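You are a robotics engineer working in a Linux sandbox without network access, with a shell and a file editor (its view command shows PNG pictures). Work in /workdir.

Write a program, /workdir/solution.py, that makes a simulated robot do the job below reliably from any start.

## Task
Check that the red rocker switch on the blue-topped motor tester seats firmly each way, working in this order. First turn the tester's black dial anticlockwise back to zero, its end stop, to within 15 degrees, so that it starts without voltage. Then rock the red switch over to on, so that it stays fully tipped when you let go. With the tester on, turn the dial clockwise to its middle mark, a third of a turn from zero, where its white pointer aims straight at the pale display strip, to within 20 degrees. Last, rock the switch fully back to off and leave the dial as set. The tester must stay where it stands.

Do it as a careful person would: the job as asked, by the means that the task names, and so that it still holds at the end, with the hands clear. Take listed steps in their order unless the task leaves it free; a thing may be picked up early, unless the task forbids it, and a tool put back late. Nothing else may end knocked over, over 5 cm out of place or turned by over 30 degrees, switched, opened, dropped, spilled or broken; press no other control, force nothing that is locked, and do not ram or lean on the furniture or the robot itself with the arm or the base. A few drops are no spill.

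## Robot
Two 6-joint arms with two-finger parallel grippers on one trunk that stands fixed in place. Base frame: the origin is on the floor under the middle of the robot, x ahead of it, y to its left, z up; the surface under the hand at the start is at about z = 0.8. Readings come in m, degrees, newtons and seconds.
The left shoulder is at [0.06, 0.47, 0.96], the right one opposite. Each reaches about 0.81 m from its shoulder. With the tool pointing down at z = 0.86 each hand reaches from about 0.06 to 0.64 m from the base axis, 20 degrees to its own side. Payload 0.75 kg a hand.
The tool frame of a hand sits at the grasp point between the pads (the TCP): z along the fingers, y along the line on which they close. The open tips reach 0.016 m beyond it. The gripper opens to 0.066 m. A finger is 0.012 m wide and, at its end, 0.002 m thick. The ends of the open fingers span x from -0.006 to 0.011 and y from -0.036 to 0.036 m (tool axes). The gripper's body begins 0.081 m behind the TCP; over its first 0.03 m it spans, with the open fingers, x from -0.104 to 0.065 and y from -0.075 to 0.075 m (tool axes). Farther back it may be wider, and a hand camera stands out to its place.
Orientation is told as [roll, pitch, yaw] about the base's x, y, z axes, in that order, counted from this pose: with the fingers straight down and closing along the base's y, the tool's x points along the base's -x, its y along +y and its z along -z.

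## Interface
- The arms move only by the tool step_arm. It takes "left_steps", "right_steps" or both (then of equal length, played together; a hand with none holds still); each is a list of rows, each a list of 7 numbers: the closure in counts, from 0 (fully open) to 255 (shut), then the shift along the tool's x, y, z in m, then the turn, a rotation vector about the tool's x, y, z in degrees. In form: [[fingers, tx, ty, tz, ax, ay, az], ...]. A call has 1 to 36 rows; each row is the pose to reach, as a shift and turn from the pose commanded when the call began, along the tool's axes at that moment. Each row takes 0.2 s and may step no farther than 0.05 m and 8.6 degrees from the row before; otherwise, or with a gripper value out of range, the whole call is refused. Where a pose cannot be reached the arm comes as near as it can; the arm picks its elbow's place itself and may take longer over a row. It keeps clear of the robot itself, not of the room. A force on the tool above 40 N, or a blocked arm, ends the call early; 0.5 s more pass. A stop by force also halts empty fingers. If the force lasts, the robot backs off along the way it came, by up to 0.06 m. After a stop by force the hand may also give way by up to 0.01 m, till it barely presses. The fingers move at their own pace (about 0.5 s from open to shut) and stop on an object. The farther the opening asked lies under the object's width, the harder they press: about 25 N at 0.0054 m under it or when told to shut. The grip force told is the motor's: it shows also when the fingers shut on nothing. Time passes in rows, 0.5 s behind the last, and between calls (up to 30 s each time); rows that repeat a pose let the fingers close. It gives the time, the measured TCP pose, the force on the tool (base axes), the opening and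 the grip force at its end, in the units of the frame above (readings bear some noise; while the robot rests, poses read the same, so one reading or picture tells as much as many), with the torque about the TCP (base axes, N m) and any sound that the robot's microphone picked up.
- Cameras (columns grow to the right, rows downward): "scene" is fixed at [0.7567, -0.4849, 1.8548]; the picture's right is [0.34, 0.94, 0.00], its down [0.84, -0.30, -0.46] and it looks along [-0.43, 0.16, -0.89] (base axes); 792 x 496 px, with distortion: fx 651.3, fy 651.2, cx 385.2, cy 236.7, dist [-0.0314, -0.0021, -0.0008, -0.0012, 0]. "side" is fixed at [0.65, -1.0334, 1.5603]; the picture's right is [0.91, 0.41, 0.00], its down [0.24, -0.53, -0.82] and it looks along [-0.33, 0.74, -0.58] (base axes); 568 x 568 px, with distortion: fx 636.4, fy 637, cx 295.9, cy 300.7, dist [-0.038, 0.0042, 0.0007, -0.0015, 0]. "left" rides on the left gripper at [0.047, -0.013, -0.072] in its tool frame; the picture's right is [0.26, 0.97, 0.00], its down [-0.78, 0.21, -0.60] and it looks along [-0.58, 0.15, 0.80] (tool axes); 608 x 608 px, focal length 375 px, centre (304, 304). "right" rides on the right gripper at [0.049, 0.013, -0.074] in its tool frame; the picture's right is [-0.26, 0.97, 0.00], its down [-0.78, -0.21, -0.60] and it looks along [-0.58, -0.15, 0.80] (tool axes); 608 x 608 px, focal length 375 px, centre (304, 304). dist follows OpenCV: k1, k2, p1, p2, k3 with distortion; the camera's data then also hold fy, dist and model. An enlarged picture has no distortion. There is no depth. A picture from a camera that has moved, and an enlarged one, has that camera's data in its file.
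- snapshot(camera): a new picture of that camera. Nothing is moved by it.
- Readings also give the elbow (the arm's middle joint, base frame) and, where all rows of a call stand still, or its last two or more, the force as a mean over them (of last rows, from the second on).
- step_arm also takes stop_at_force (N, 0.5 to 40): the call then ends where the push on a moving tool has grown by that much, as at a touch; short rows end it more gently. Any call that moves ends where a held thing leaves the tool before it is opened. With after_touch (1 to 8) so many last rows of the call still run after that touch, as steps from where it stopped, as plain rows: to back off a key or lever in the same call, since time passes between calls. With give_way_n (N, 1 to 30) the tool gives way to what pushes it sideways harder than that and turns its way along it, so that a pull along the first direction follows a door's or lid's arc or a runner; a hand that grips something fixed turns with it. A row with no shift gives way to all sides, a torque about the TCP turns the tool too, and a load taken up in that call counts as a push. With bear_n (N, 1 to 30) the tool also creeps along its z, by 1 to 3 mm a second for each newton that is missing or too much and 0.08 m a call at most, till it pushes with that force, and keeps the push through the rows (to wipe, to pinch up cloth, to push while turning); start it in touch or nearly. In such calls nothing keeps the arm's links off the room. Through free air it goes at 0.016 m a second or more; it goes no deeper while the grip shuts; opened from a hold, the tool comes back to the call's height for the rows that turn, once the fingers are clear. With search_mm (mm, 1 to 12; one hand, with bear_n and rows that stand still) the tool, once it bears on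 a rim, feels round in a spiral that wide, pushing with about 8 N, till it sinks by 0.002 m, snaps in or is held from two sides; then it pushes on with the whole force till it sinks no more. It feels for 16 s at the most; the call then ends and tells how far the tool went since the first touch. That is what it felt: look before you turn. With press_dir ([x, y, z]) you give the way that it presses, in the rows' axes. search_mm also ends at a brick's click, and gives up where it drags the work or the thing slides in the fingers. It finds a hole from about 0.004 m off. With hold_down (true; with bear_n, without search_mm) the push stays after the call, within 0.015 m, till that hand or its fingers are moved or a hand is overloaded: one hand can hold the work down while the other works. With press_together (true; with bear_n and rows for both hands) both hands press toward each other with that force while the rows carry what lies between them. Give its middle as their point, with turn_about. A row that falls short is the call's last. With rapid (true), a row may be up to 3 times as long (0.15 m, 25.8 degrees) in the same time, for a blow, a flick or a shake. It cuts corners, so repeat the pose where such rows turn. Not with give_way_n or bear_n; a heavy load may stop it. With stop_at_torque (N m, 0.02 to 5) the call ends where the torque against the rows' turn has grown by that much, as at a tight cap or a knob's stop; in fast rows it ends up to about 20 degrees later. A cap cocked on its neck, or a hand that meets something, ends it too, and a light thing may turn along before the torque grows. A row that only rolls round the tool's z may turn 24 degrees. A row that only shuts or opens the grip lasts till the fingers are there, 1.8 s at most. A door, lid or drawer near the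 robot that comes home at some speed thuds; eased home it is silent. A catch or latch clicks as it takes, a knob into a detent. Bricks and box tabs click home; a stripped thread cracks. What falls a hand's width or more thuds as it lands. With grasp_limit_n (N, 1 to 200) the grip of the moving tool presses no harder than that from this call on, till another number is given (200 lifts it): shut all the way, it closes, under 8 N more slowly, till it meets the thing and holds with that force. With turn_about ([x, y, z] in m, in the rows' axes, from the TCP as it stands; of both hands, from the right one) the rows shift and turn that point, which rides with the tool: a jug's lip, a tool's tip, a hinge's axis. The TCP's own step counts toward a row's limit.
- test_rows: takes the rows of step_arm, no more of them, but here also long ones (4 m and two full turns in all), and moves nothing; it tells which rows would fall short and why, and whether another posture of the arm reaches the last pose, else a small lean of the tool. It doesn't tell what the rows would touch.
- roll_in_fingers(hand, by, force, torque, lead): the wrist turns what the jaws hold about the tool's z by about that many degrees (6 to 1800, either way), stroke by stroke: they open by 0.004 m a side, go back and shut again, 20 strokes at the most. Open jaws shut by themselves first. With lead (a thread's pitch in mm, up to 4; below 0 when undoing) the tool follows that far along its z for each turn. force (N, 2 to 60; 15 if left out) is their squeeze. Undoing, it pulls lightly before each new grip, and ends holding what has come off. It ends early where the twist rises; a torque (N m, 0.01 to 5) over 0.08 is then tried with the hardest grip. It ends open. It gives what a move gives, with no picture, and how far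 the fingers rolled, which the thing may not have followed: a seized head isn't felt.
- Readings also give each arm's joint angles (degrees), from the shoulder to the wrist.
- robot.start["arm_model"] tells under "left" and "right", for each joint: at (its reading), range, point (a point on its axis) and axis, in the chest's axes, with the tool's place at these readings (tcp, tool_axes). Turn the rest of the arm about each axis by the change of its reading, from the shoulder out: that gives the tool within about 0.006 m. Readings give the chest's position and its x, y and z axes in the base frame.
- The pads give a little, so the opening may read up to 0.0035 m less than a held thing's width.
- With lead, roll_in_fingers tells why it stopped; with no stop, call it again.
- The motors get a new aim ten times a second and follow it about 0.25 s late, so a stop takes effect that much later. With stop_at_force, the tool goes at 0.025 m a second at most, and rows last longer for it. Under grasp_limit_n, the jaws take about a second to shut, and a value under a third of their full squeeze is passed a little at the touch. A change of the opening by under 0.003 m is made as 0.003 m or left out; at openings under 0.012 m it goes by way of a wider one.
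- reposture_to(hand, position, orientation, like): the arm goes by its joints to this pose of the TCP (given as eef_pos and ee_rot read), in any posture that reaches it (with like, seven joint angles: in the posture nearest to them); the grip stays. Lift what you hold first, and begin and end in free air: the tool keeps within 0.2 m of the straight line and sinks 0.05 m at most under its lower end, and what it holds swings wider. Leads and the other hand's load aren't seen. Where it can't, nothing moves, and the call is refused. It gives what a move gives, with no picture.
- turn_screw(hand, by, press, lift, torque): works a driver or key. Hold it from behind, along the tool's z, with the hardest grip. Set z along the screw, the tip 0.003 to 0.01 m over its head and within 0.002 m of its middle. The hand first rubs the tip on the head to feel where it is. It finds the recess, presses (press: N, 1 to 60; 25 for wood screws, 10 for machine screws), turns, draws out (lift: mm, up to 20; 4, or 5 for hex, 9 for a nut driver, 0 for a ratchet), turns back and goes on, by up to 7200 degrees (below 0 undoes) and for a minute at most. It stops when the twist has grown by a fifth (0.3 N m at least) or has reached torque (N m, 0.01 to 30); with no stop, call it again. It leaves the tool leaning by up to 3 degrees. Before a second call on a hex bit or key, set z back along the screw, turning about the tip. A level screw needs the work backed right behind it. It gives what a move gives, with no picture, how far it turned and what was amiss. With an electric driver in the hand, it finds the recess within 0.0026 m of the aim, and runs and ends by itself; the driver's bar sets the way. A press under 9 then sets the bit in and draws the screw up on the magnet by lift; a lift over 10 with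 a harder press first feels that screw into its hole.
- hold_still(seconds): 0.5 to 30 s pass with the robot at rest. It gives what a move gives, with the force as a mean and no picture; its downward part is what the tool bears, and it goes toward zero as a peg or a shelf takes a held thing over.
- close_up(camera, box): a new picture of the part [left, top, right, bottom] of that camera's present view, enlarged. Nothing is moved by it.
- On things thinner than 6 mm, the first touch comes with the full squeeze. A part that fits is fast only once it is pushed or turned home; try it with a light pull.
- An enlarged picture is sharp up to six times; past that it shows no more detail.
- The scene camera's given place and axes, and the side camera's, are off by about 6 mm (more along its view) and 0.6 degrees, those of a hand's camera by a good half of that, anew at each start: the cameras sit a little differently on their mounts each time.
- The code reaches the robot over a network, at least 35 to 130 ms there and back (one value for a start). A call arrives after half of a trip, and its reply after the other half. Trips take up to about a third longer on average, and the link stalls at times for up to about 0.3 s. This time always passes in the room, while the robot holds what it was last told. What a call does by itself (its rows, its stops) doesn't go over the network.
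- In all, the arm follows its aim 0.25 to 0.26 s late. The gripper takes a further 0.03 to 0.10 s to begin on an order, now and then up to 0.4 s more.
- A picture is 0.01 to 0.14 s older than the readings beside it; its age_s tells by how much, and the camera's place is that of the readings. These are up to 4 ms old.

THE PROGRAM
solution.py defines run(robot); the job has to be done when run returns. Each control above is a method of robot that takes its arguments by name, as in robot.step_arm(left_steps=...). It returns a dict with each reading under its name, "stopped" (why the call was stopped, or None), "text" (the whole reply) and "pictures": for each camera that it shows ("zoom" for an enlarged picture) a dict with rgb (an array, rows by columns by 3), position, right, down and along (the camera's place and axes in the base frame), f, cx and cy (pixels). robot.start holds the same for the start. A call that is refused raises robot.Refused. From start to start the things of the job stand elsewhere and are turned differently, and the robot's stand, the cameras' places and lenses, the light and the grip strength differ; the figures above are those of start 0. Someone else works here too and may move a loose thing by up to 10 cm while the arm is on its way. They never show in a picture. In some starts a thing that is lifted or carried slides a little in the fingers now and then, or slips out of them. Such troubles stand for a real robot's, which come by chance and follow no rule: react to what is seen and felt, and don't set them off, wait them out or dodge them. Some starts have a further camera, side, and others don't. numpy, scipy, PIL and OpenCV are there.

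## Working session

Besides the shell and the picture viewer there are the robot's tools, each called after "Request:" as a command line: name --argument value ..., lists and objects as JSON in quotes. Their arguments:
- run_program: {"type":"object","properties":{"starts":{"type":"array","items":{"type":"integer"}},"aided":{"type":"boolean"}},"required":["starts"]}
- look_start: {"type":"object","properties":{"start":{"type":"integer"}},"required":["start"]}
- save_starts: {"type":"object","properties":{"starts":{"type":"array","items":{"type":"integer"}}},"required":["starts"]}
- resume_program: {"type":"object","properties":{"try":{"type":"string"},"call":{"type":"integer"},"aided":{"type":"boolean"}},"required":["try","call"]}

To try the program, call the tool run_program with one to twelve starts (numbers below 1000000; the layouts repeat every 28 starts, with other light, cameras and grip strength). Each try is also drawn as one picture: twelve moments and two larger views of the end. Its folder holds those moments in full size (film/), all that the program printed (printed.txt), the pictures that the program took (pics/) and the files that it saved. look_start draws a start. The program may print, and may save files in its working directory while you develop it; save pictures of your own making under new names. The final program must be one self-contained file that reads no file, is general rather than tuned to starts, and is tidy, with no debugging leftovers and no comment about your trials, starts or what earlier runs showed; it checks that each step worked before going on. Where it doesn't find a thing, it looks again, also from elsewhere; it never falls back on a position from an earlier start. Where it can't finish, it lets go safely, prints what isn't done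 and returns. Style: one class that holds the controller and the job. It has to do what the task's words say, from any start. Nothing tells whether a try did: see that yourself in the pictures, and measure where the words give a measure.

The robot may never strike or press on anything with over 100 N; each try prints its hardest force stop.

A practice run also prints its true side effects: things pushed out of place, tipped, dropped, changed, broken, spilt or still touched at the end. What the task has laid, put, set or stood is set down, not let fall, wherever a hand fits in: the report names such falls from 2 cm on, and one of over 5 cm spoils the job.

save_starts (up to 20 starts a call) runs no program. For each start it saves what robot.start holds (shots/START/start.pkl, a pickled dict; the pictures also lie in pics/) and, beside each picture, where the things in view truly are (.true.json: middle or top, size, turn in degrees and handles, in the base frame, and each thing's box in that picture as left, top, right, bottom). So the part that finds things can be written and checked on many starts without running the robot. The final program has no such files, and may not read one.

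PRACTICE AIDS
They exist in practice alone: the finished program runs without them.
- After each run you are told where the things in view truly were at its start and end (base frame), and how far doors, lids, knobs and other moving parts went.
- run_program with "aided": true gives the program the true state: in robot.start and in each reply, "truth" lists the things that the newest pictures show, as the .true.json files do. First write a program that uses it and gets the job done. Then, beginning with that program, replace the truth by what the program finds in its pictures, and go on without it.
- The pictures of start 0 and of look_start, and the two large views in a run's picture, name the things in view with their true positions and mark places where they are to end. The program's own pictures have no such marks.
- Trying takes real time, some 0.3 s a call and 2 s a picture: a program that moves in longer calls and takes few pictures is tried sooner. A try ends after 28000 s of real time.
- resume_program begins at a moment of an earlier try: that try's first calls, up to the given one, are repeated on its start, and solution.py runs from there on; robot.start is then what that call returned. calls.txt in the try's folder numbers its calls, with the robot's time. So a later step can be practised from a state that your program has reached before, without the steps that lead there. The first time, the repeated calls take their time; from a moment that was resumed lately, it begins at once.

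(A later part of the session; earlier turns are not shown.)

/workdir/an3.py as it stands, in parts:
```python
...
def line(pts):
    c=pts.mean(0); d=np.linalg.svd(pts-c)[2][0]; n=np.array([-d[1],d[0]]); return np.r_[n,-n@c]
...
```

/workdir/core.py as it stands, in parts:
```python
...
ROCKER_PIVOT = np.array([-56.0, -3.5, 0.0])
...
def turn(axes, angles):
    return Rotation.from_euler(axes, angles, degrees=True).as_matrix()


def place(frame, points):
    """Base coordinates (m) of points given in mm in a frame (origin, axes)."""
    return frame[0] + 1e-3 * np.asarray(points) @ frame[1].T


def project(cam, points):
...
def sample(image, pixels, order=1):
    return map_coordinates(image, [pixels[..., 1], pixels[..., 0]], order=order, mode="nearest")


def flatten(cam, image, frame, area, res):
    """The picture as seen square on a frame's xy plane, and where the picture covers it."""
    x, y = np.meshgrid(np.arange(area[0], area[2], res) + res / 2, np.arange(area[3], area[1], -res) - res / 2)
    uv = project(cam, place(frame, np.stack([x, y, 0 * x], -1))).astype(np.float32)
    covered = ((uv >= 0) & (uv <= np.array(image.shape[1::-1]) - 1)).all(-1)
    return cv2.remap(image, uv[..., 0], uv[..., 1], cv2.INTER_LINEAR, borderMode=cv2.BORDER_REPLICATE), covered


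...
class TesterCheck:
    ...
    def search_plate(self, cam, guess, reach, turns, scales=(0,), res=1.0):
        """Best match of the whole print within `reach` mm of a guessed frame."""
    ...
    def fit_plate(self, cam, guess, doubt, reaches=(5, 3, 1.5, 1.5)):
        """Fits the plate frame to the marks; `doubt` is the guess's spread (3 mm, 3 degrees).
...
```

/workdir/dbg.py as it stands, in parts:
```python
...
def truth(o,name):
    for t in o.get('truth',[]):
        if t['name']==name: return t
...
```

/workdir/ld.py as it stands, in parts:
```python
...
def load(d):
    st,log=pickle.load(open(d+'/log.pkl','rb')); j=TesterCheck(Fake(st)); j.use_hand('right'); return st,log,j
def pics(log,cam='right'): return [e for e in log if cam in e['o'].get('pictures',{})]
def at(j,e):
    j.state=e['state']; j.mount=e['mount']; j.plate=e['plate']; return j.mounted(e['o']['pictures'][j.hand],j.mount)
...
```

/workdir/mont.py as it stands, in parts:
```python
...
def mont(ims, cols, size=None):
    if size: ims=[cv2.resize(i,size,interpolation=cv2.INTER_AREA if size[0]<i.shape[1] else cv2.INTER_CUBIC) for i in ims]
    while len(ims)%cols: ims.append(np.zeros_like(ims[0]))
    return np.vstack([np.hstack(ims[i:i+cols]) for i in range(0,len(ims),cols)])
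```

```bash
cd /workdir; cat dbg.py; echo ------; cat e5.py; echo ------; cat ld.py; echo ------; cat rd.py; echo -----; cat mont.py; ls runs
```

```text
import pickle as _pk
np.set_printoptions(suppress=True,linewidth=200,precision=1)
class Rec:
    def __init__(s,r): s.r=r; s.start=r.start; s.Refused=r.Refused; s.log=[]; s.job=None
    def __getattr__(s,n):
        def f(**kw):
            o=getattr(s.r,n)(**kw)
            j=s.job
            s.log.append(dict(call=n,kw=kw,o=o,plate=j.plate,mount=getattr(j,'mount',None),state={k:v for k,v in j.state.items() if k!='pictures'},tag=getattr(j,'tag','')))
            return o
        return f
    def save(s): _pk.dump((s.start,s.log),open('log.pkl','wb'))
def truth(o,name):
    for t in o.get('truth',[]):
        if t['name']==name: return t
def local(j,tip): return 1e3*(place(j.tool(),tip)-j.plate[0])@j.plate[1]
def show(j,tag,tip=TIP_MIDDLE):
    s=j.state;h=j.hand
    print(f'{tag:9s} t {s["t"]:.0f} tip',local(j,tip),'F',np.array(s[h+'_ft_force']),'T',s[h+'_ft_torque'],'w',s[h+'_grip_width'],s[h+'_grip_force'],'q',j.joints(),{k:v for k,v in s.items() if 'sound' in k or 'hear' in k})
------
def run(robot):
    r=Rec(robot); j=TesterCheck(r); r.job=j
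    try: body(j,r)
    finally: r.save()
def tr(j,r,tag,tip):
    j.tag=tag
    try: j.look(); ok=''
    except Trouble as e: ok='NOFIT'
    o=r.log[-1]['o']; d=truth(o,'volts dial'); s=truth(o,'tester power switch'); t=truth(o,'motor tester')
    st=j.state
    print(f'{tag:7s}',local(j,tip),'dial',d and d['now'],d and d['pivot'],'sw',s and s['now'],'yaw',t and t['yaw'],'w',st['right_grip_width'],st['right_grip_force'],'F',np.array(st['right_ft_force']).round(),ok,[l for l in st['text'].split('\n') if ':' not in l or 'sound' in l or 'hear' in l])
def body(j,r):
    j.use_hand('right'); print('cal',j.calibrate_camera(r.start['pictures']['right']),j.mount)
    D=np.array(truth(r.start,'volts dial')['pivot']); j.plate=(D,turn('z',-90))
    G=np.array([0,0,13.5]); K=[0,0,14]
    rot=j.leaning(K,G)
    j.travel(j.pose_for([0,0,20],G+[0,0,90],rot))
    cam=j.picture(); j.plate=j.search_plate(cam,j.plate,35,(-4,0,4),(-.15,-.1,-.05,0,.05,.1,.15)); j.plate,n=j.fit_plate(cam,j.plate,(30,30,30,5,5,5))
    rot=j.leaning(K,G); j.closure=116
    j.settle(j.pose_for(K,G+[0,0,35],rot),2,3); tr(j,r,'hover',G)
    for a,b,lim in ((20,-20,5),(20,-20,3),(20,-20,5),(-20,20,8)):
        j.settle(j.pose_for(K,G,rot@turn('z',a))); tr(j,r,'at',G)
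        q=j.solve(j.aim,j.joints())
        j.closure=255; j.play([q],grasp_limit_n=lim); j.play([q]*3); tr(j,r,'grip',G)
        q1=q+[0,0,0,0,0,b-a]
        j.play(list(np.linspace(q,q1,9))+[q1]); tr(j,r,'turned',G)
        j.closure=116; j.play([q1]); tr(j,r,'open',G)
    j.settle(j.pose_for(K,G+[0,0,50],rot),3,2); tr(j,r,'back',G)
    P=np.array([-56,3.5,8]); rs=j.leaning(P,TIP_CORNER)
    j.closure=255
    j.settle(j.pose_for(P+[0,0,15],TIP_CORNER+[0,0,45],rs),3,2); tr(j,r,'swfar',TIP_CORNER)
    j.settle(j.pose_for(P+[0,0,10],TIP_CORNER+[0,0,10],rs),2,3); tr(j,r,'swhov',TIP_CORNER)
    j.settle(j.pose_for(P+[0,0,7],TIP_CORNER,rs)); tr(j,r,'swhov2',TIP_CORNER)
    lead=j.lead.mean(0); lead[1]=j.lead[1,1]
    for dz in (4,1,-2,-5,-8,-11,-14):
        q=j.solve(j.pose_for(P+[0,0,dz],TIP_CORNER,rs),j.joints())
        j.play([q+lead]*2); tr(j,r,f'p{dz}',TIP_CORNER)
    j.drive(j.solve(j.pose_for(P+[0,0,12],TIP_CORNER,rs),j.joints())); tr(j,r,'up',TIP_CORNER)
    j.settle(j.pose_for(P+[0,0,15],TIP_CORNER+[0,0,45],rs),3,2); tr(j,r,'swfar',TIP_CORNER)
------
import pickle,sys,importlib.util,os
import numpy as np, cv2
from mont import mont
exec(open(os.environ.get('CORE','core.py')).read()); exec(open('dbg.py').read())
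class Fake:
    Refused=Exception
    def __init__(s,st): s.start=st
def load(d):
    st,log=pickle.load(open(d+'/log.pkl','rb')); j=TesterCheck(Fake(st)); j.use_hand('right'); return st,log,j
def pics(log,cam='right'): return [e for e in log if cam in e['o'].get('pictures',{})]
def at(j,e):
    j.state=e['state']; j.mount=e['mount']; j.plate=e['plate']; return j.mounted(e['o']['pictures'][j.hand],j.mount)
def aims(j,log):
    aim=None
    for e in log:
        if e['call']=='reposture_to': aim=(np.array(e['kw']['position']),turn('xyz',e['kw']['orientation'])@TOOL_DOWN)
        if e['call']=='step_arm':
            j.state=e['state']; q0=j.joints(); rows=np.array(e['kw'][j.hand+'_steps'])
            P=[(aim[0]+aim[1]@r[1:4],aim[1]@Rotation.from_rotvec(r[4:],degrees=True).as_matrix()) for r in rows]; aim=P[-1]
            j.state=e['o']; e['q0']=q0; e['q1']=j.joints(); e['aims']=np.array([j.solve(p,q0) for p in P])
------
from ld import *
def ncc(v,m):
    v=v-v.mean(-1,keepdims=True); m=(m-m.mean())/np.linalg.norm(m-m.mean())
    return v@m/np.sqrt((v*v).sum(-1)+v.shape[-1]*9)
def read_dial(j,cam,top=18.0,inner=3.3,pen=.03):
    grey=cam['rgb'].mean(2,dtype=np.float32)
    u,v=(a.ravel() for a in np.meshgrid(np.arange(.5,9.6,.5),np.arange(-2.4,2.5,.4)))
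    bar=np.clip((1.2-np.abs(v))/.6,0,1)*np.clip(u-inner+.5,0,1)
    ang=np.arange(-60,300,1.); a=np.radians(210-ang)[:,None]
    best=(-1,)
    for dz in np.arange(-1.5,1.6,.25):
        P=np.stack([u*np.cos(a)-v*np.sin(a),u*np.sin(a)+v*np.cos(a),np.full((len(a),len(u)),top+dz)],-1)
        s=ncc(sample(grey,project(cam,place(j.plate,P))),bar)-pen*dz*dz
        if s.max()>best[0]: best=(s.max(),ang[s.argmax()],dz)
    return best
def box(a,dims):
    w,l,h=dims; R=turn('x',-a)
    return ROCKER_PIVOT+np.array([[x,y,z] for z in(h,0) for x,y in((-w,-l),(w,-l),(w,l),(-w,l))])@R.T
if __name__=='__main__':
    ims=[]
    for d in sys.argv[1:]:
        st,log,j=load(d)
        for i,e in enumerate(pics(log)):
            cam=at(j,e); t=truth(e['o'],'volts dial'); s=truth(e['o'],'tester power switch')
            if i==0: j.plate=j.search_plate(cam,j.plate,35,(-4,0,4),(-.1,-.05,0,.05,.1))
            j.plate,n=j.fit_plate(cam,j.plate,(3,3,3,.7,.7,.7) if i else (30,30,30,5,5,5))
            r=read_dial(j,cam); print(i,e['tag'],n,t and t['now'],f'score {r[0]:.2f} err {r[1]-t["now"]:.1f} dz {r[2]}')
            if i in (1,2,19,20,21,25) and '008' in d:
                im=cv2.resize(cam['rgb'][...,::-1],None,fx=4,fy=4,interpolation=cv2.INTER_CUBIC)
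                u=(project(cam,place(j.plate,box(s['now'],(7,11.5,7.3))))+.5)*4
                for k in (0,4): cv2.polylines(im,[u[k:k+4].astype('i4')],True,(0,255,0),1)
                R=turn('x',-s['now']); c=np.linspace(0,6.28,12)
                for p in [(2.2*np.cos(x),-7+2.2*np.sin(x),7.3) for x in c]+[(0,y,7.3) for y in (4.5,7,9.5)]:
                    cv2.circle(im,tuple(((project(cam,place(j.plate,ROCKER_PIVOT+R@p))+.5)*4).astype(int)),2,(255,255,0),-1)
                ims.append(cv2.getRectSubPix(im,(400,400),tuple(u.mean(0))))
    cv2.imwrite('view/a.png',mont(ims,3))
-----
import cv2, numpy as np, sys
def mont(ims, cols, size=None):
    if size: ims=[cv2.resize(i,size,interpolation=cv2.INTER_AREA if size[0]<i.shape[1] else cv2.INTER_CUBIC) for i in ims]
    while len(ims)%cols: ims.append(np.zeros_like(ims[0]))
    return np.vstack([np.hstack(ims[i:i+cols]) for i in range(0,len(ims),cols)])
003_start2
004_start2
005_start9
006_start7
007_start7
008_start2
```

View /workdir/start0/pics/000_scene.png

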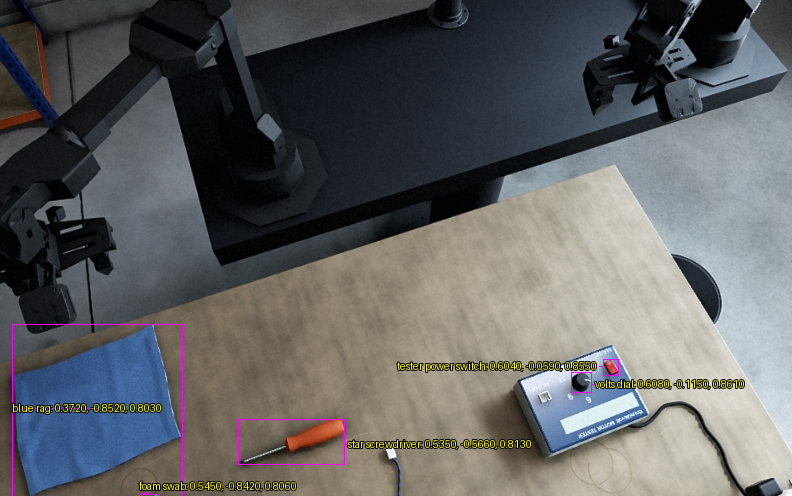

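```bash
cd /workdir; cat runs/008_start2/printed.txt; ls runs/008_start2; ls runs/008_start2/pics | head -50; cat shots/0/pics/*scene*.true.json 2>/dev/null | head -120 || ls shots/0
```

```text
cal True [ 4.1  1.2 -1.3  0.2]
hover   [ 10.  -11.2  46.4] dial 60.0 [0.609, -0.115, 0.852] sw -12.0 yaw -90.0 w 0.036 0.0 F [14.  8.  2.]  []
at      [ 0.4  0.3 13.5] dial 60.0 [0.609, -0.115, 0.852] sw -12.0 yaw -90.0 w 0.036 0.0 F [13.  9.  1.]  []
grip    [ 1.2  0.8 13.2] dial 59.1 [0.609, -0.115, 0.852] sw -12.0 yaw -90.0 w 0.0249 6.0 F [12.  8.  1.]  []
turned  [ 0.5 -0.3 13.9] dial 23.5 [0.609, -0.115, 0.852] sw -12.0 yaw -90.0 w 0.0231 7.2 F [13. 10.  4.]  []
open    [ 0.5 -0.3 13.8] dial 23.5 [0.609, -0.115, 0.852] sw -12.0 yaw -90.0 w 0.0362 0.1 F [4. 2. 2.]  []
at      [ 0.1 -2.  12.6] dial 23.5 [0.609, -0.115, 0.852] sw -12.0 yaw -90.0 w 0.0362 0.0 F [17. 12.  1.]  []
grip    [ 1.6 -0.9 11.9] dial 22.6 [0.609, -0.115, 0.852] sw -12.0 yaw -90.0 w 0.0252 4.7 F [20. 12.  2.]  []
turned  [ 1.4 -0.8 13.8] dial -0.0 [0.608, -0.115, 0.852] sw -12.0 yaw -90.0 w 0.0232 3.7 F [10.  7.  1.]  []
open    [ 1.3 -0.8 13.8] dial 1.6 [0.608, -0.115, 0.852] sw -12.0 yaw -90.0 w 0.0362 0.0 F [11.  6. -0.]  []
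at      [-0.8 -0.2 13.7] dial 1.6 [0.608, -0.115, 0.852] sw -12.0 yaw -90.0 w 0.0362 0.1 F [13.  9.  1.]  []
grip    [ 1.   0.4 13.8] dial 1.1 [0.609, -0.115, 0.852] sw -12.0 yaw -90.0 w 0.0244 3.4 F [8. 6. 0.]  []
turned  [-0.1  0.5 14.2] dial -0.0 [0.608, -0.115, 0.852] sw -12.0 yaw -90.0 w 0.0232 6.1 F [17. 12.  1.]  []
open    [-0.2  0.4 14.1] dial 1.0 [0.608, -0.115, 0.852] sw -12.0 yaw -90.0 w 0.0362 0.0 F [5. 2. 1.]  []
at      [-0.4 -0.  14.9] dial 1.0 [0.608, -0.115, 0.852] sw -12.0 yaw -90.0 w 0.0362 0.1 F [14. 11.  2.]  []
grip    [ 0.5 -0.  14.3] dial 1.8 [0.609, -0.115, 0.852] sw -12.0 yaw -90.0 w 0.0231 9.7 F [17. 11.  4.]  []
turned  [ 0.8 -0.8 14.6] dial 38.0 [0.609, -0.115, 0.852] sw -12.0 yaw -90.0 w 0.0229 8.4 F [15. 10.  3.]  []
open    [ 0.9 -0.8 14.6] dial 38.0 [0.609, -0.115, 0.852] sw -12.0 yaw -90.0 w 0.0358 0.0 F [4. 3. 0.]  []
back    [ 11.6 -18.   59.9] dial 38.0 [0.609, -0.115, 0.852] sw -12.0 yaw -90.0 w 0.0358 0.0 F [ 5.  2. -0.]  []
swfar   [-38.2 -18.4  58. ] dial 38.0 [0.609, -0.115, 0.852] sw -12.0 yaw -90.0 w 0.0004 0.1 F [14. 12.  2.]  []
swhov   [-50.5  -1.5  25.3] dial 38.0 [0.609, -0.115, 0.852] sw -12.0 yaw -90.0 w 0.0004 0.0 F [-10.  -9.  -5.]  []
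swhov2  [-55.5   2.9  15.5] dial 38.0 [0.609, -0.115, 0.852] sw -12.0 yaw -90.0 w 0.0004 0.0 F [-14. -11.  -4.]  []
p4      [-56.5   2.3  10.5] dial 38.0 [0.609, -0.115, 0.852] sw -12.0 yaw -90.0 w 0.0004 0.0 F [3. 3. 6.]  []
p1      [-56.6   2.5   8.8] dial 38.0 [0.609, -0.115, 0.852] sw -11.3 yaw -90.0 w 0.0006 0.1 F [3. 3. 7.]  []
p-2     [-56.5   3.8   7.6] dial 38.0 [0.609, -0.115, 0.852] sw -0.6 yaw -90.0 w 0.0006 0.7 F [-11.  -8.   5.]  []
p-5     [-57.    4.6   6.4] dial 38.0 [0.609, -0.115, 0.852] sw 12.0 yaw -90.0 w 0.0004 0.1 F [-6. -4.  7.]  ['heard: click']
p-8     [-57.7   5.6   6.4] dial 38.0 [0.609, -0.115, 0.852] sw 12.0 yaw -90.0 w 0.0004 0.0 F [3. 2. 9.]  []
p-11    [-57.8   6.    6.4] dial 38.0 [0.609, -0.115, 0.852] sw 12.0 yaw -90.0 w 0.0004 0.1 F [-13. -10.   8.]  []
p-14    [-58.5   7.1   5.8] dial 38.0 [0.609, -0.115, 0.852] sw 12.0 yaw -90.0 w 0.0004 0.1 F [-0. -1. 10.]  []
Traceback (most recent call last):
  File "solution.py", line 355, in run
    try: body(j,r)
         ~~~~^^^^^
  File "solution.py", line 390, in body
    j.drive(j.solve(j.pose_for(P+[0,0,12],TIP_CORNER,rs),j.joints())); tr(j,r,'up',TIP_CORNER)
    ~~~~~~~^^^^^^^^^^^^^^^^^^^^^^^^^^^^^^^^^^^^^^^^^^^^^^^^^^^^^^^^^^
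  File "solution.py", line 194, in drive
    self.play([*np.linspace(q + lead, goal + lead, count + 1), goal + lead, goal + lead, goal + slack])
    ~~~~~~~~~^^^^^^^^^^^^^^^^^^^^^^^^^^^^^^^^^^^^^^^^^^^^^^^^^^^^^^^^^^^^^^^^^^^^^^^^^^^^^^^^^^^^^^^^^^
  File "solution.py", line 183, in play
    self.take(self.robot.step_arm(**{f"{self.hand}_steps": rows}, **options))
              ~~~~~~~~~~~~~~~~~~~^^^^^^^^^^^^^^^^^^^^^^^^^^^^^^^^^^^^^^^^^^^
  File "solution.py", line 340, in f
    o=getattr(s.r,n)(**kw)
Refused: row 1 steps farther than a row can; nothing moved
calls.txt
film
film.png
log.pkl
pics
printed.txt
solution.py
000_left.json
000_left.png
000_right.json
000_right.png
000_scene.json
000_scene.png
000_side.json
000_side.png
002_right.json
002_right.png
004_right.json
004_right.png
007_right.json
007_right.png
010_right.json
010_right.png
013_right.json
013_right.png
015_right.json
015_right.png
024_right.json
024_right.png
028_right.json
028_right.png
030_right.json
030_right.png
032_right.json
032_right.png
037_right.json
037_right.png
041_right.json
041_right.png
043_right.json
043_right.png
046_right.json
046_right.png
049_right.json
049_right.png
053_right.json
053_right.png
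055_right.json
055_right.png
058_right.json
058_right.png
061_right.json
061_right.png
065_right.json
065_right.png
067_right.json
067_right.png
{"time_s": 0.0, "things": [{"name": "volts dial", "centre": [0.608, -0.115, 0.861], "handles": [[0.608, -0.115, 0.865]], "moves": "turns", "axis": [0.0, 0.0, -1.0], "pivot": [0.608, -0.115, 0.852], "now": 60.0, "shut_open": [0.0, 240.0], "box": [571, 372, 591, 392]}, {"name": "tester power switch", "centre": [0.604, -0.059, 0.855], "handles": [[0.604, -0.059, 0.859]], "moves": "turns", "axis": [0.0, 1.0, 0.0], "pivot": [0.605, -0.059, 0.852], "now": -12.0, "shut_open": [-12.0, 12.0], "box": [603, 359, 618, 375]}, {"name": "blue rag", "centre": [0.372, -0.852, 0.803], "corners": [[0.474, -0.965, 0.803], [0.463, -0.729, 0.803], [0.261, -0.736, 0.803], [0.273, -0.972, 0.803]], "top_z": 0.805, "own_corners": [[0.261, -0.736, 0.803], [0.273, -0.972, 0.803], [0.474, -0.965, 0.803], [0.463, -0.729, 0.803]], "lies_open": 1.0, "box": [12, 324, 182, 498]}, {"name": "foam swab", "centre": [0.545, -0.842, 0.806], "size": [0.125, 0.02, 0.014], "yaw": -87.0, "tilt": 1, "foot_top_z": [0.798, 0.815], "box": [139, 494, 159, 502]}, {"name": "star screwdriver", "centre": [0.535, -0.566, 0.813], "size": [0.027, 0.027, 0.168], "yaw": 0.0, "tilt": 90, "foot_top_z": [0.8, 0.827], "box": [238, 419, 344, 464]}, {"name": "cover screw", "centre": [0.625, -0.718, 0.807], "size": [0.009, 0.009, 0.017], "yaw": -135.0, "tilt": 80, "foot_top_z": [0.8, 0.814]}, {"name": "felt oiler", "centre": [0.528, -1.005, 0.807], "size": [0.14, 0.014, 0.014], "yaw": -87.0, "tilt": 0, "foot_top_z": [0.8, 0.814]}, {"name": "steel parts dish", "centre": [0.635, -0.715, 0.813], "size": [0.112, 0.109, 0.027], "yaw": -90.0, "tilt": 0, "foot_top_z": [0.8, 0.827]}, {"name": "left bench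 drawer", "centre": [0.41, -0.109, 0.691], "handles": [[0.222, -0.109, 0.705]], "moves": "slides", "axis": [-1.0, 0.0, 0.0], "now": 0.0, "shut_open": [0.0, 0.33]}, {"name": "right bench drawer", "centre": [0.409, -0.951, 0.691], "handles": [[0.222, -0.951, 0.705]], "moves": "slides", "axis": [-1.0, 0.0, 0.0], "now": 0.0, "shut_open": [0.0, 0.33]}, {"name": "cover screw", "centre": [0.645, -0.734, 0.807], "size": [0.009, 0.009, 0.017], "yaw": 100.0, "tilt": 80, "foot_top_z": [0.8, 0.814]}, {"name": "cover screw", "centre": [0.644, -0.693, 0.807], "size": [0.009, 0.009, 0.017], "yaw": -130.0, "tilt": 80, "foot_top_z": [0.8, 0.814]}]}
```

```bash
cd /workdir; cat > v1.py <<'E'
from ld import *
st,log,j=load('runs/008_start2')
P=pics(log)
ims=[P[i]['o']['pictures']['right']['rgb'][...,::-1] for i in (0,1,2,4,18,19,20,21,25)]
print(len(P),[ (i,e['tag']) for i,e in enumerate(P)])
cv2.imwrite('view/a.png',mont(ims,3,(500,500)))
E
python3 v1.py
```

```text
29 [(0, ''), (1, 'hover'), (2, 'at'), (3, 'grip'), (4, 'turned'), (5, 'open'), (6, 'at'), (7, 'grip'), (8, 'turned'), (9, 'open'), (10, 'at'), (11, 'grip'), (12, 'turned'), (13, 'open'), (14, 'at'), (15, 'grip'), (16, 'turned'), (17, 'open'), (18, 'back'), (19, 'swfar'), (20, 'swhov'), (21, 'swhov2'), (22, 'p4'), (23, 'p1'), (24, 'p-2'), (25, 'p-5'), (26, 'p-8'), (27, 'p-11'), (28, 'p-14')]
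```

View /workdir/view/a.png

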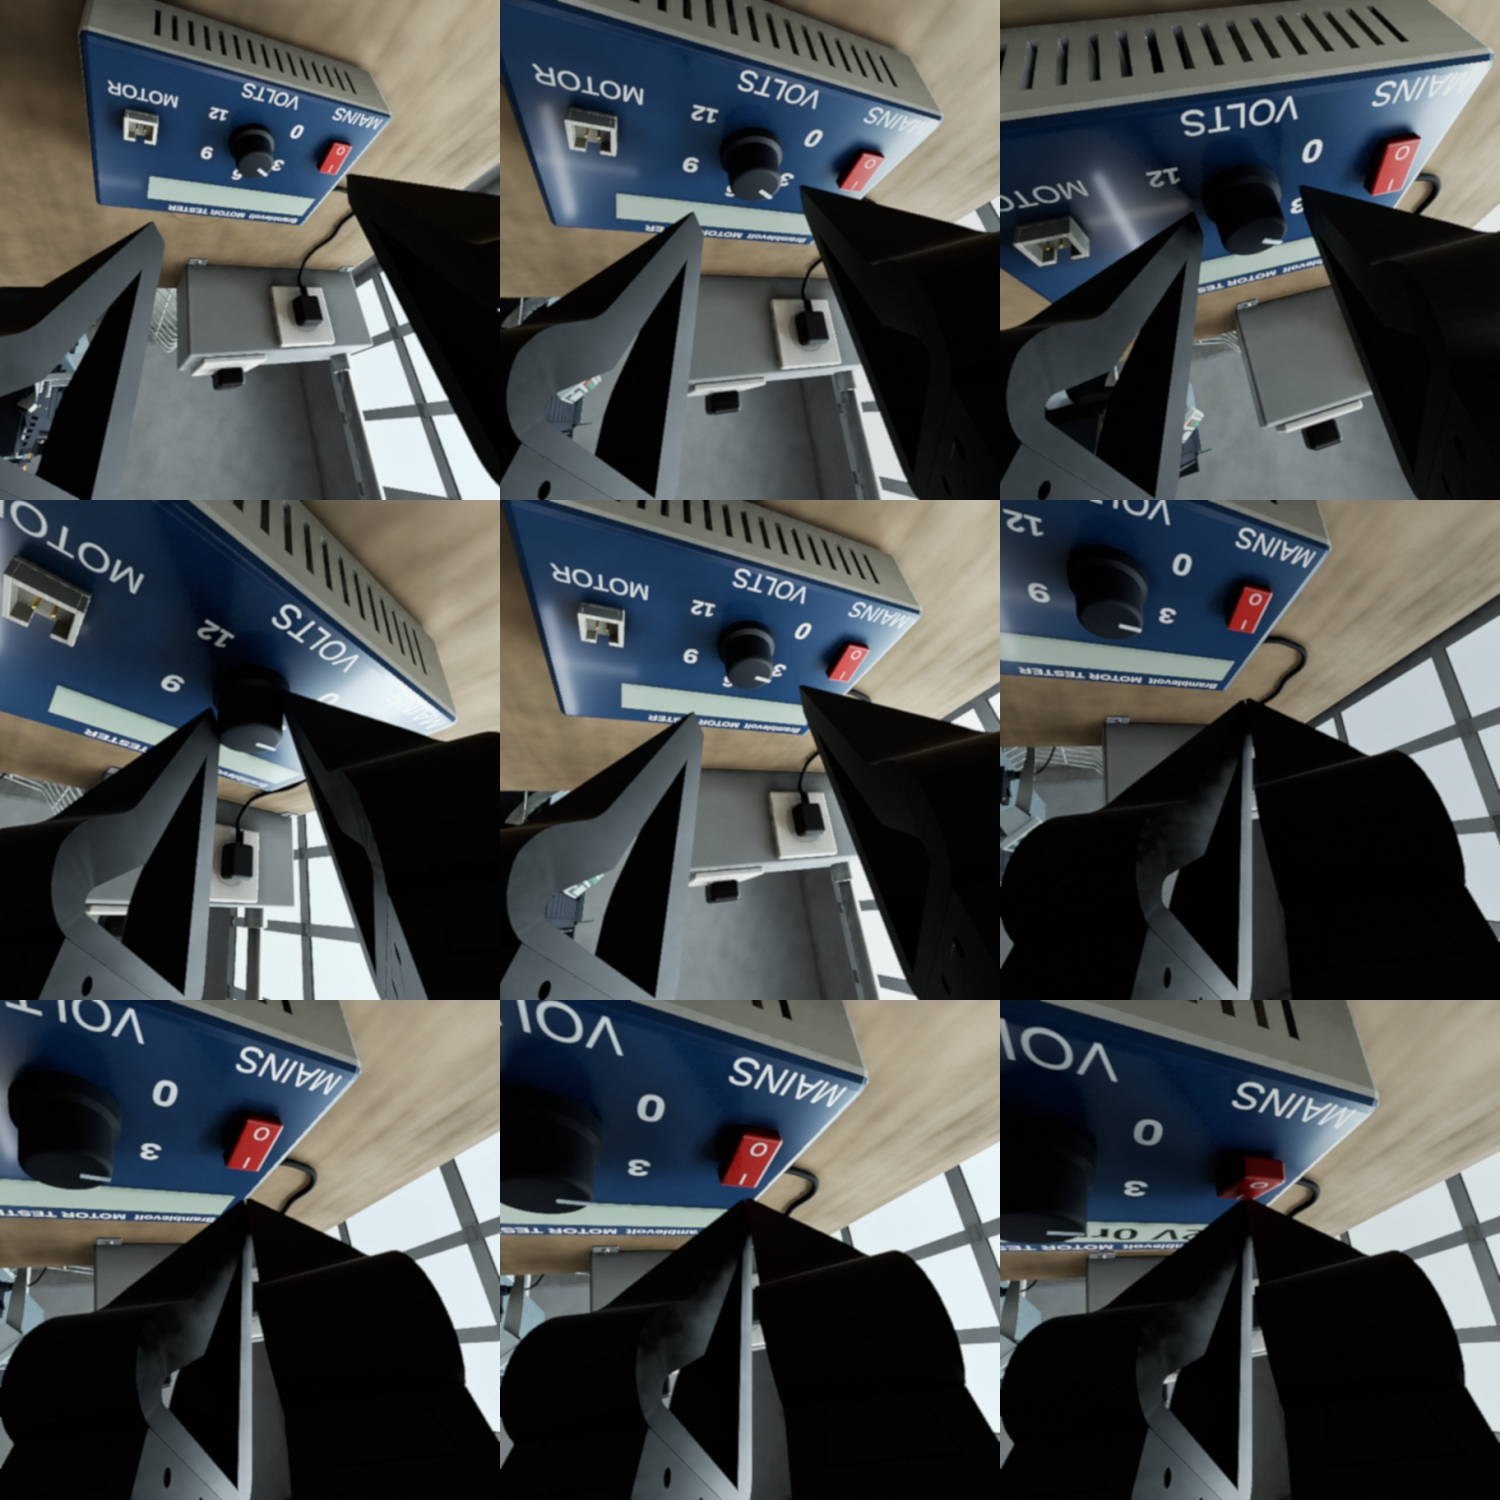

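```bash
cd /workdir; cat > cal1.py <<'E'
from ld import *
import glob
def ncc(v,m):
    v=v-v.mean(-1,keepdims=True); m=(m-m.mean())/np.linalg.norm(m-m.mean())
    return v@m/np.sqrt((v*v).sum(-1)+v.shape[-1]*9)
data=[]
for d in ['runs/006_start7','runs/008_start2']:
    st,log,j=load(d)
    for i,e in enumerate(pics(log)):
        cam=at(j,e); t=truth(e['o'],'volts dial'); s=truth(e['o'],'tester power switch')
        if i==0: j.plate=j.search_plate(cam,j.plate,35,(-4,0,4),(-.1,-.05,0,.05,.1))
        j.plate,n=j.fit_plate(cam,j.plate,(3,3,3,.7,.7,.7) if i else (30,30,30,5,5,5))
        if t and s and n>=7: data.append((d,i,e['tag'],cam,j.plate,t['now'],s['now'],n))
pickle.dump(data,open('cal.pkl','wb'))
from scipy.optimize import minimize
u,v=(a.ravel() for a in np.meshgrid(np.arange(.5,11.6,.4),np.arange(-2.4,2.5,.3)))
def score(p,D):
    top,inner,outer,w=p
    bar=np.clip((w-np.abs(v))/.6+.5,0,1)*np.clip(u-inner+.5,0,1)*np.clip(outer-u+.5,0,1)
    out=[]
    for d,i,tag,cam,pl,a,s,n in D:
        a=np.radians(210-a)
        P=np.stack([u*np.cos(a)-v*np.sin(a),u*np.sin(a)+v*np.cos(a),0*u+top],-1)
        out.append(ncc(sample(cam['g'],project(cam,place(pl,P))),bar))
    return np.array(out)
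for x in data: x[3]['g']=x[3]['rgb'].mean(2,dtype=np.float32)
for d in ['runs/006_start7','runs/008_start2']:
    D=[x for x in data if x[0]==d]
    for top in np.arange(18,21.5,.5): print(top,score((top,3.3,9.5,.9),D).mean().round(3))
    r=minimize(lambda p:-score(p,D).mean(),(19.5,3.3,9.5,.9),method='Nelder-Mead'); print(d,r.x.round(2).tolist(),r.fun)
    print(score(r.x,D).round(2).tolist())
E
python3 cal1.py
```

```text
18.0 -0.079
18.5 0.104
19.0 0.361
19.5 0.651
20.0 0.849
20.5 0.809
21.0 0.553
runs/006_start7 [20.15, 2.46, 10.45, 1.06] -0.988004686691019
[0.98, 0.99, 0.99, 0.99, 0.99, 0.99, 0.98]
18.0 -0.186
18.5 -0.193
19.0 -0.101
19.5 0.201
20.0 0.627
20.5 0.567
21.0 0.076
runs/008_start2 [20.21, 2.63, 11.12, 1.13] -0.8103951104144567
[0.92, 0.93, 0.84, 0.84, 0.87, 0.88, 0.92, 0.91, 0.84, 0.85, 0.93, 0.76, 0.84, 0.85, 0.85, 0.84, 0.91, 0.93, 0.91, 0.92, 0.84, 0.7, 0.66, 0.65, 0.62, 0.69, 0.63, 0.6, 0.58]
```

```bash
cd /workdir; cat > cal2.py <<'E'
from ld import *
from scipy.optimize import minimize
data=pickle.load(open('cal.pkl','rb'))
def ncc(v,m):
    v=v-v.mean(-1,keepdims=True); m=(m-m.mean())/np.linalg.norm(m-m.mean())
    return v@m/np.sqrt((v*v).sum(-1)+v.shape[-1]*9)
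u,v=(a.ravel() for a in np.meshgrid(np.arange(-4.5,4.6,.3),np.arange(-10,10.1,.3)))
def score(p,D):
    top,oy,orad,w,iy,il,x0=p
    m=np.maximum(np.clip((w-np.abs(np.hypot(u-x0,v-oy)-orad))/.6+.5,0,1),np.clip((w-np.abs(u-x0))/.6+.5,0,1)*np.clip((il-np.abs(v-iy))/.6+.5,0,1))
    out=[]
    for d,i,tag,cam,pl,a,s,n in D:
        P=ROCKER_PIVOT+np.stack([u,v,0*u+top],-1)@turn('x',-s).T
        out.append(ncc(sample(cam['g'],project(cam,place(pl,P))),m))
    return np.array(out)
for x in data: x[3]['g']=x[3]['rgb'][...,1].astype(np.float32)
for d in ['runs/006_start7','runs/008_start2']:
    D=[x for x in data if x[0]==d and x[1]<22]
    r=minimize(lambda p:-score(p,D).mean(),(7,-6,2.3,.4,6,2.5,0.05),method='Powell'); print(d,r.x.round(2).tolist(),r.fun)
    print(score(r.x,D).round(2).tolist())
print(score(r.x,[x for x in data if x[1]>=22]).round(2).tolist())
ims=[]
for d,i,tag,cam,pl,a,s,n in data:
    if i in (1,2,6,19,20,21,25):
        fr=(place(pl,ROCKER_PIVOT+turn('x',-s)@[0,0,r.x[0]]),pl[1]@turn('x',-s))
        f,_=flatten(cam,cam['rgb'],fr,(-12,-20,12,20),.1); f=f[...,::-1].copy()
        for k in range(-10,11,5): cv2.line(f,(120+10*k,0),(120+10*k,400),(0,255,0),1)
        for k in range(-15,16,5): cv2.line(f,(0,200+10*k),(240,200+10*k),(0,255,0),1)
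        ims.append(f)
cv2.imwrite('view/a.png',mont(ims,5))
E
python3 cal2.py
```

```text
runs/006_start7 [nan, nan, nan, nan, nan, nan, nan] nan
[nan, nan, nan, nan, nan, nan, nan]
runs/008_start2 [nan, nan, nan, nan, nan, nan, nan] nan
[nan, nan, nan, nan, nan, nan, nan, nan, nan, nan, nan, nan, nan, nan, nan, nan, nan, nan, nan, nan, nan, nan]
[nan, nan, nan, nan, nan, nan, nan]/workdir/cal2.py:5: RuntimeWarning: invalid value encountered in divide
  v=v-v.mean(-1,keepdims=True); m=(m-m.mean())/np.linalg.norm(m-m.mean())
```

View /workdir/view/a.png

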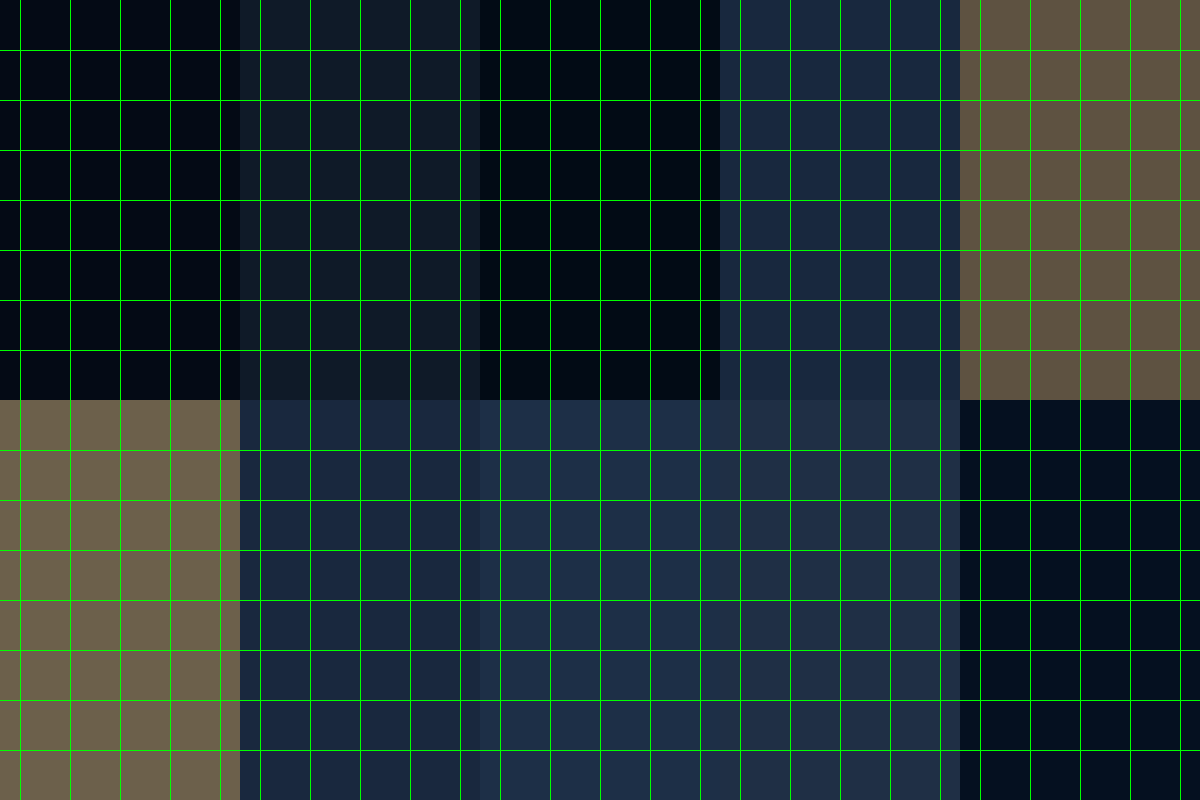

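```bash
cd /workdir; sed -i "s/method='Powell')/method='Nelder-Mead',options=dict(maxfev=800,initial_simplex=np.array((7,-6,2.3,.4,6,2.5,0.05))+np.r_[np.zeros((1,7)),.3*np.eye(7)]))/; s/np.linalg.norm(m-m.mean())/(1e-6+np.linalg.norm(m-m.mean()))/" cal2.py; python3 cal2.py
```

```text
runs/006_start7 [6.99, -6.63, 2.19, 0.6, 6.83, 2.26, 0.44] -0.6917444655475695
[0.92, 0.92, 0.79, 0.47, 0.36, 0.46, 0.92]
runs/008_start2 [6.04, -5.96, 2.17, 0.75, 7.57, 2.75, -0.57] -0.5359715289470918
[0.84, 0.79, 0.87, 0.84, 0.03, -0.09, 0.87, 0.83, 0.01, -0.07, 0.88, 0.85, 0.02, -0.05, -0.06, 0.01, 0.87, 0.86, 0.85, 0.86, 0.88, 0.91]
[0.88, 0.73, 0.58, 0.32, 0.3, 0.28, 0.27]
```

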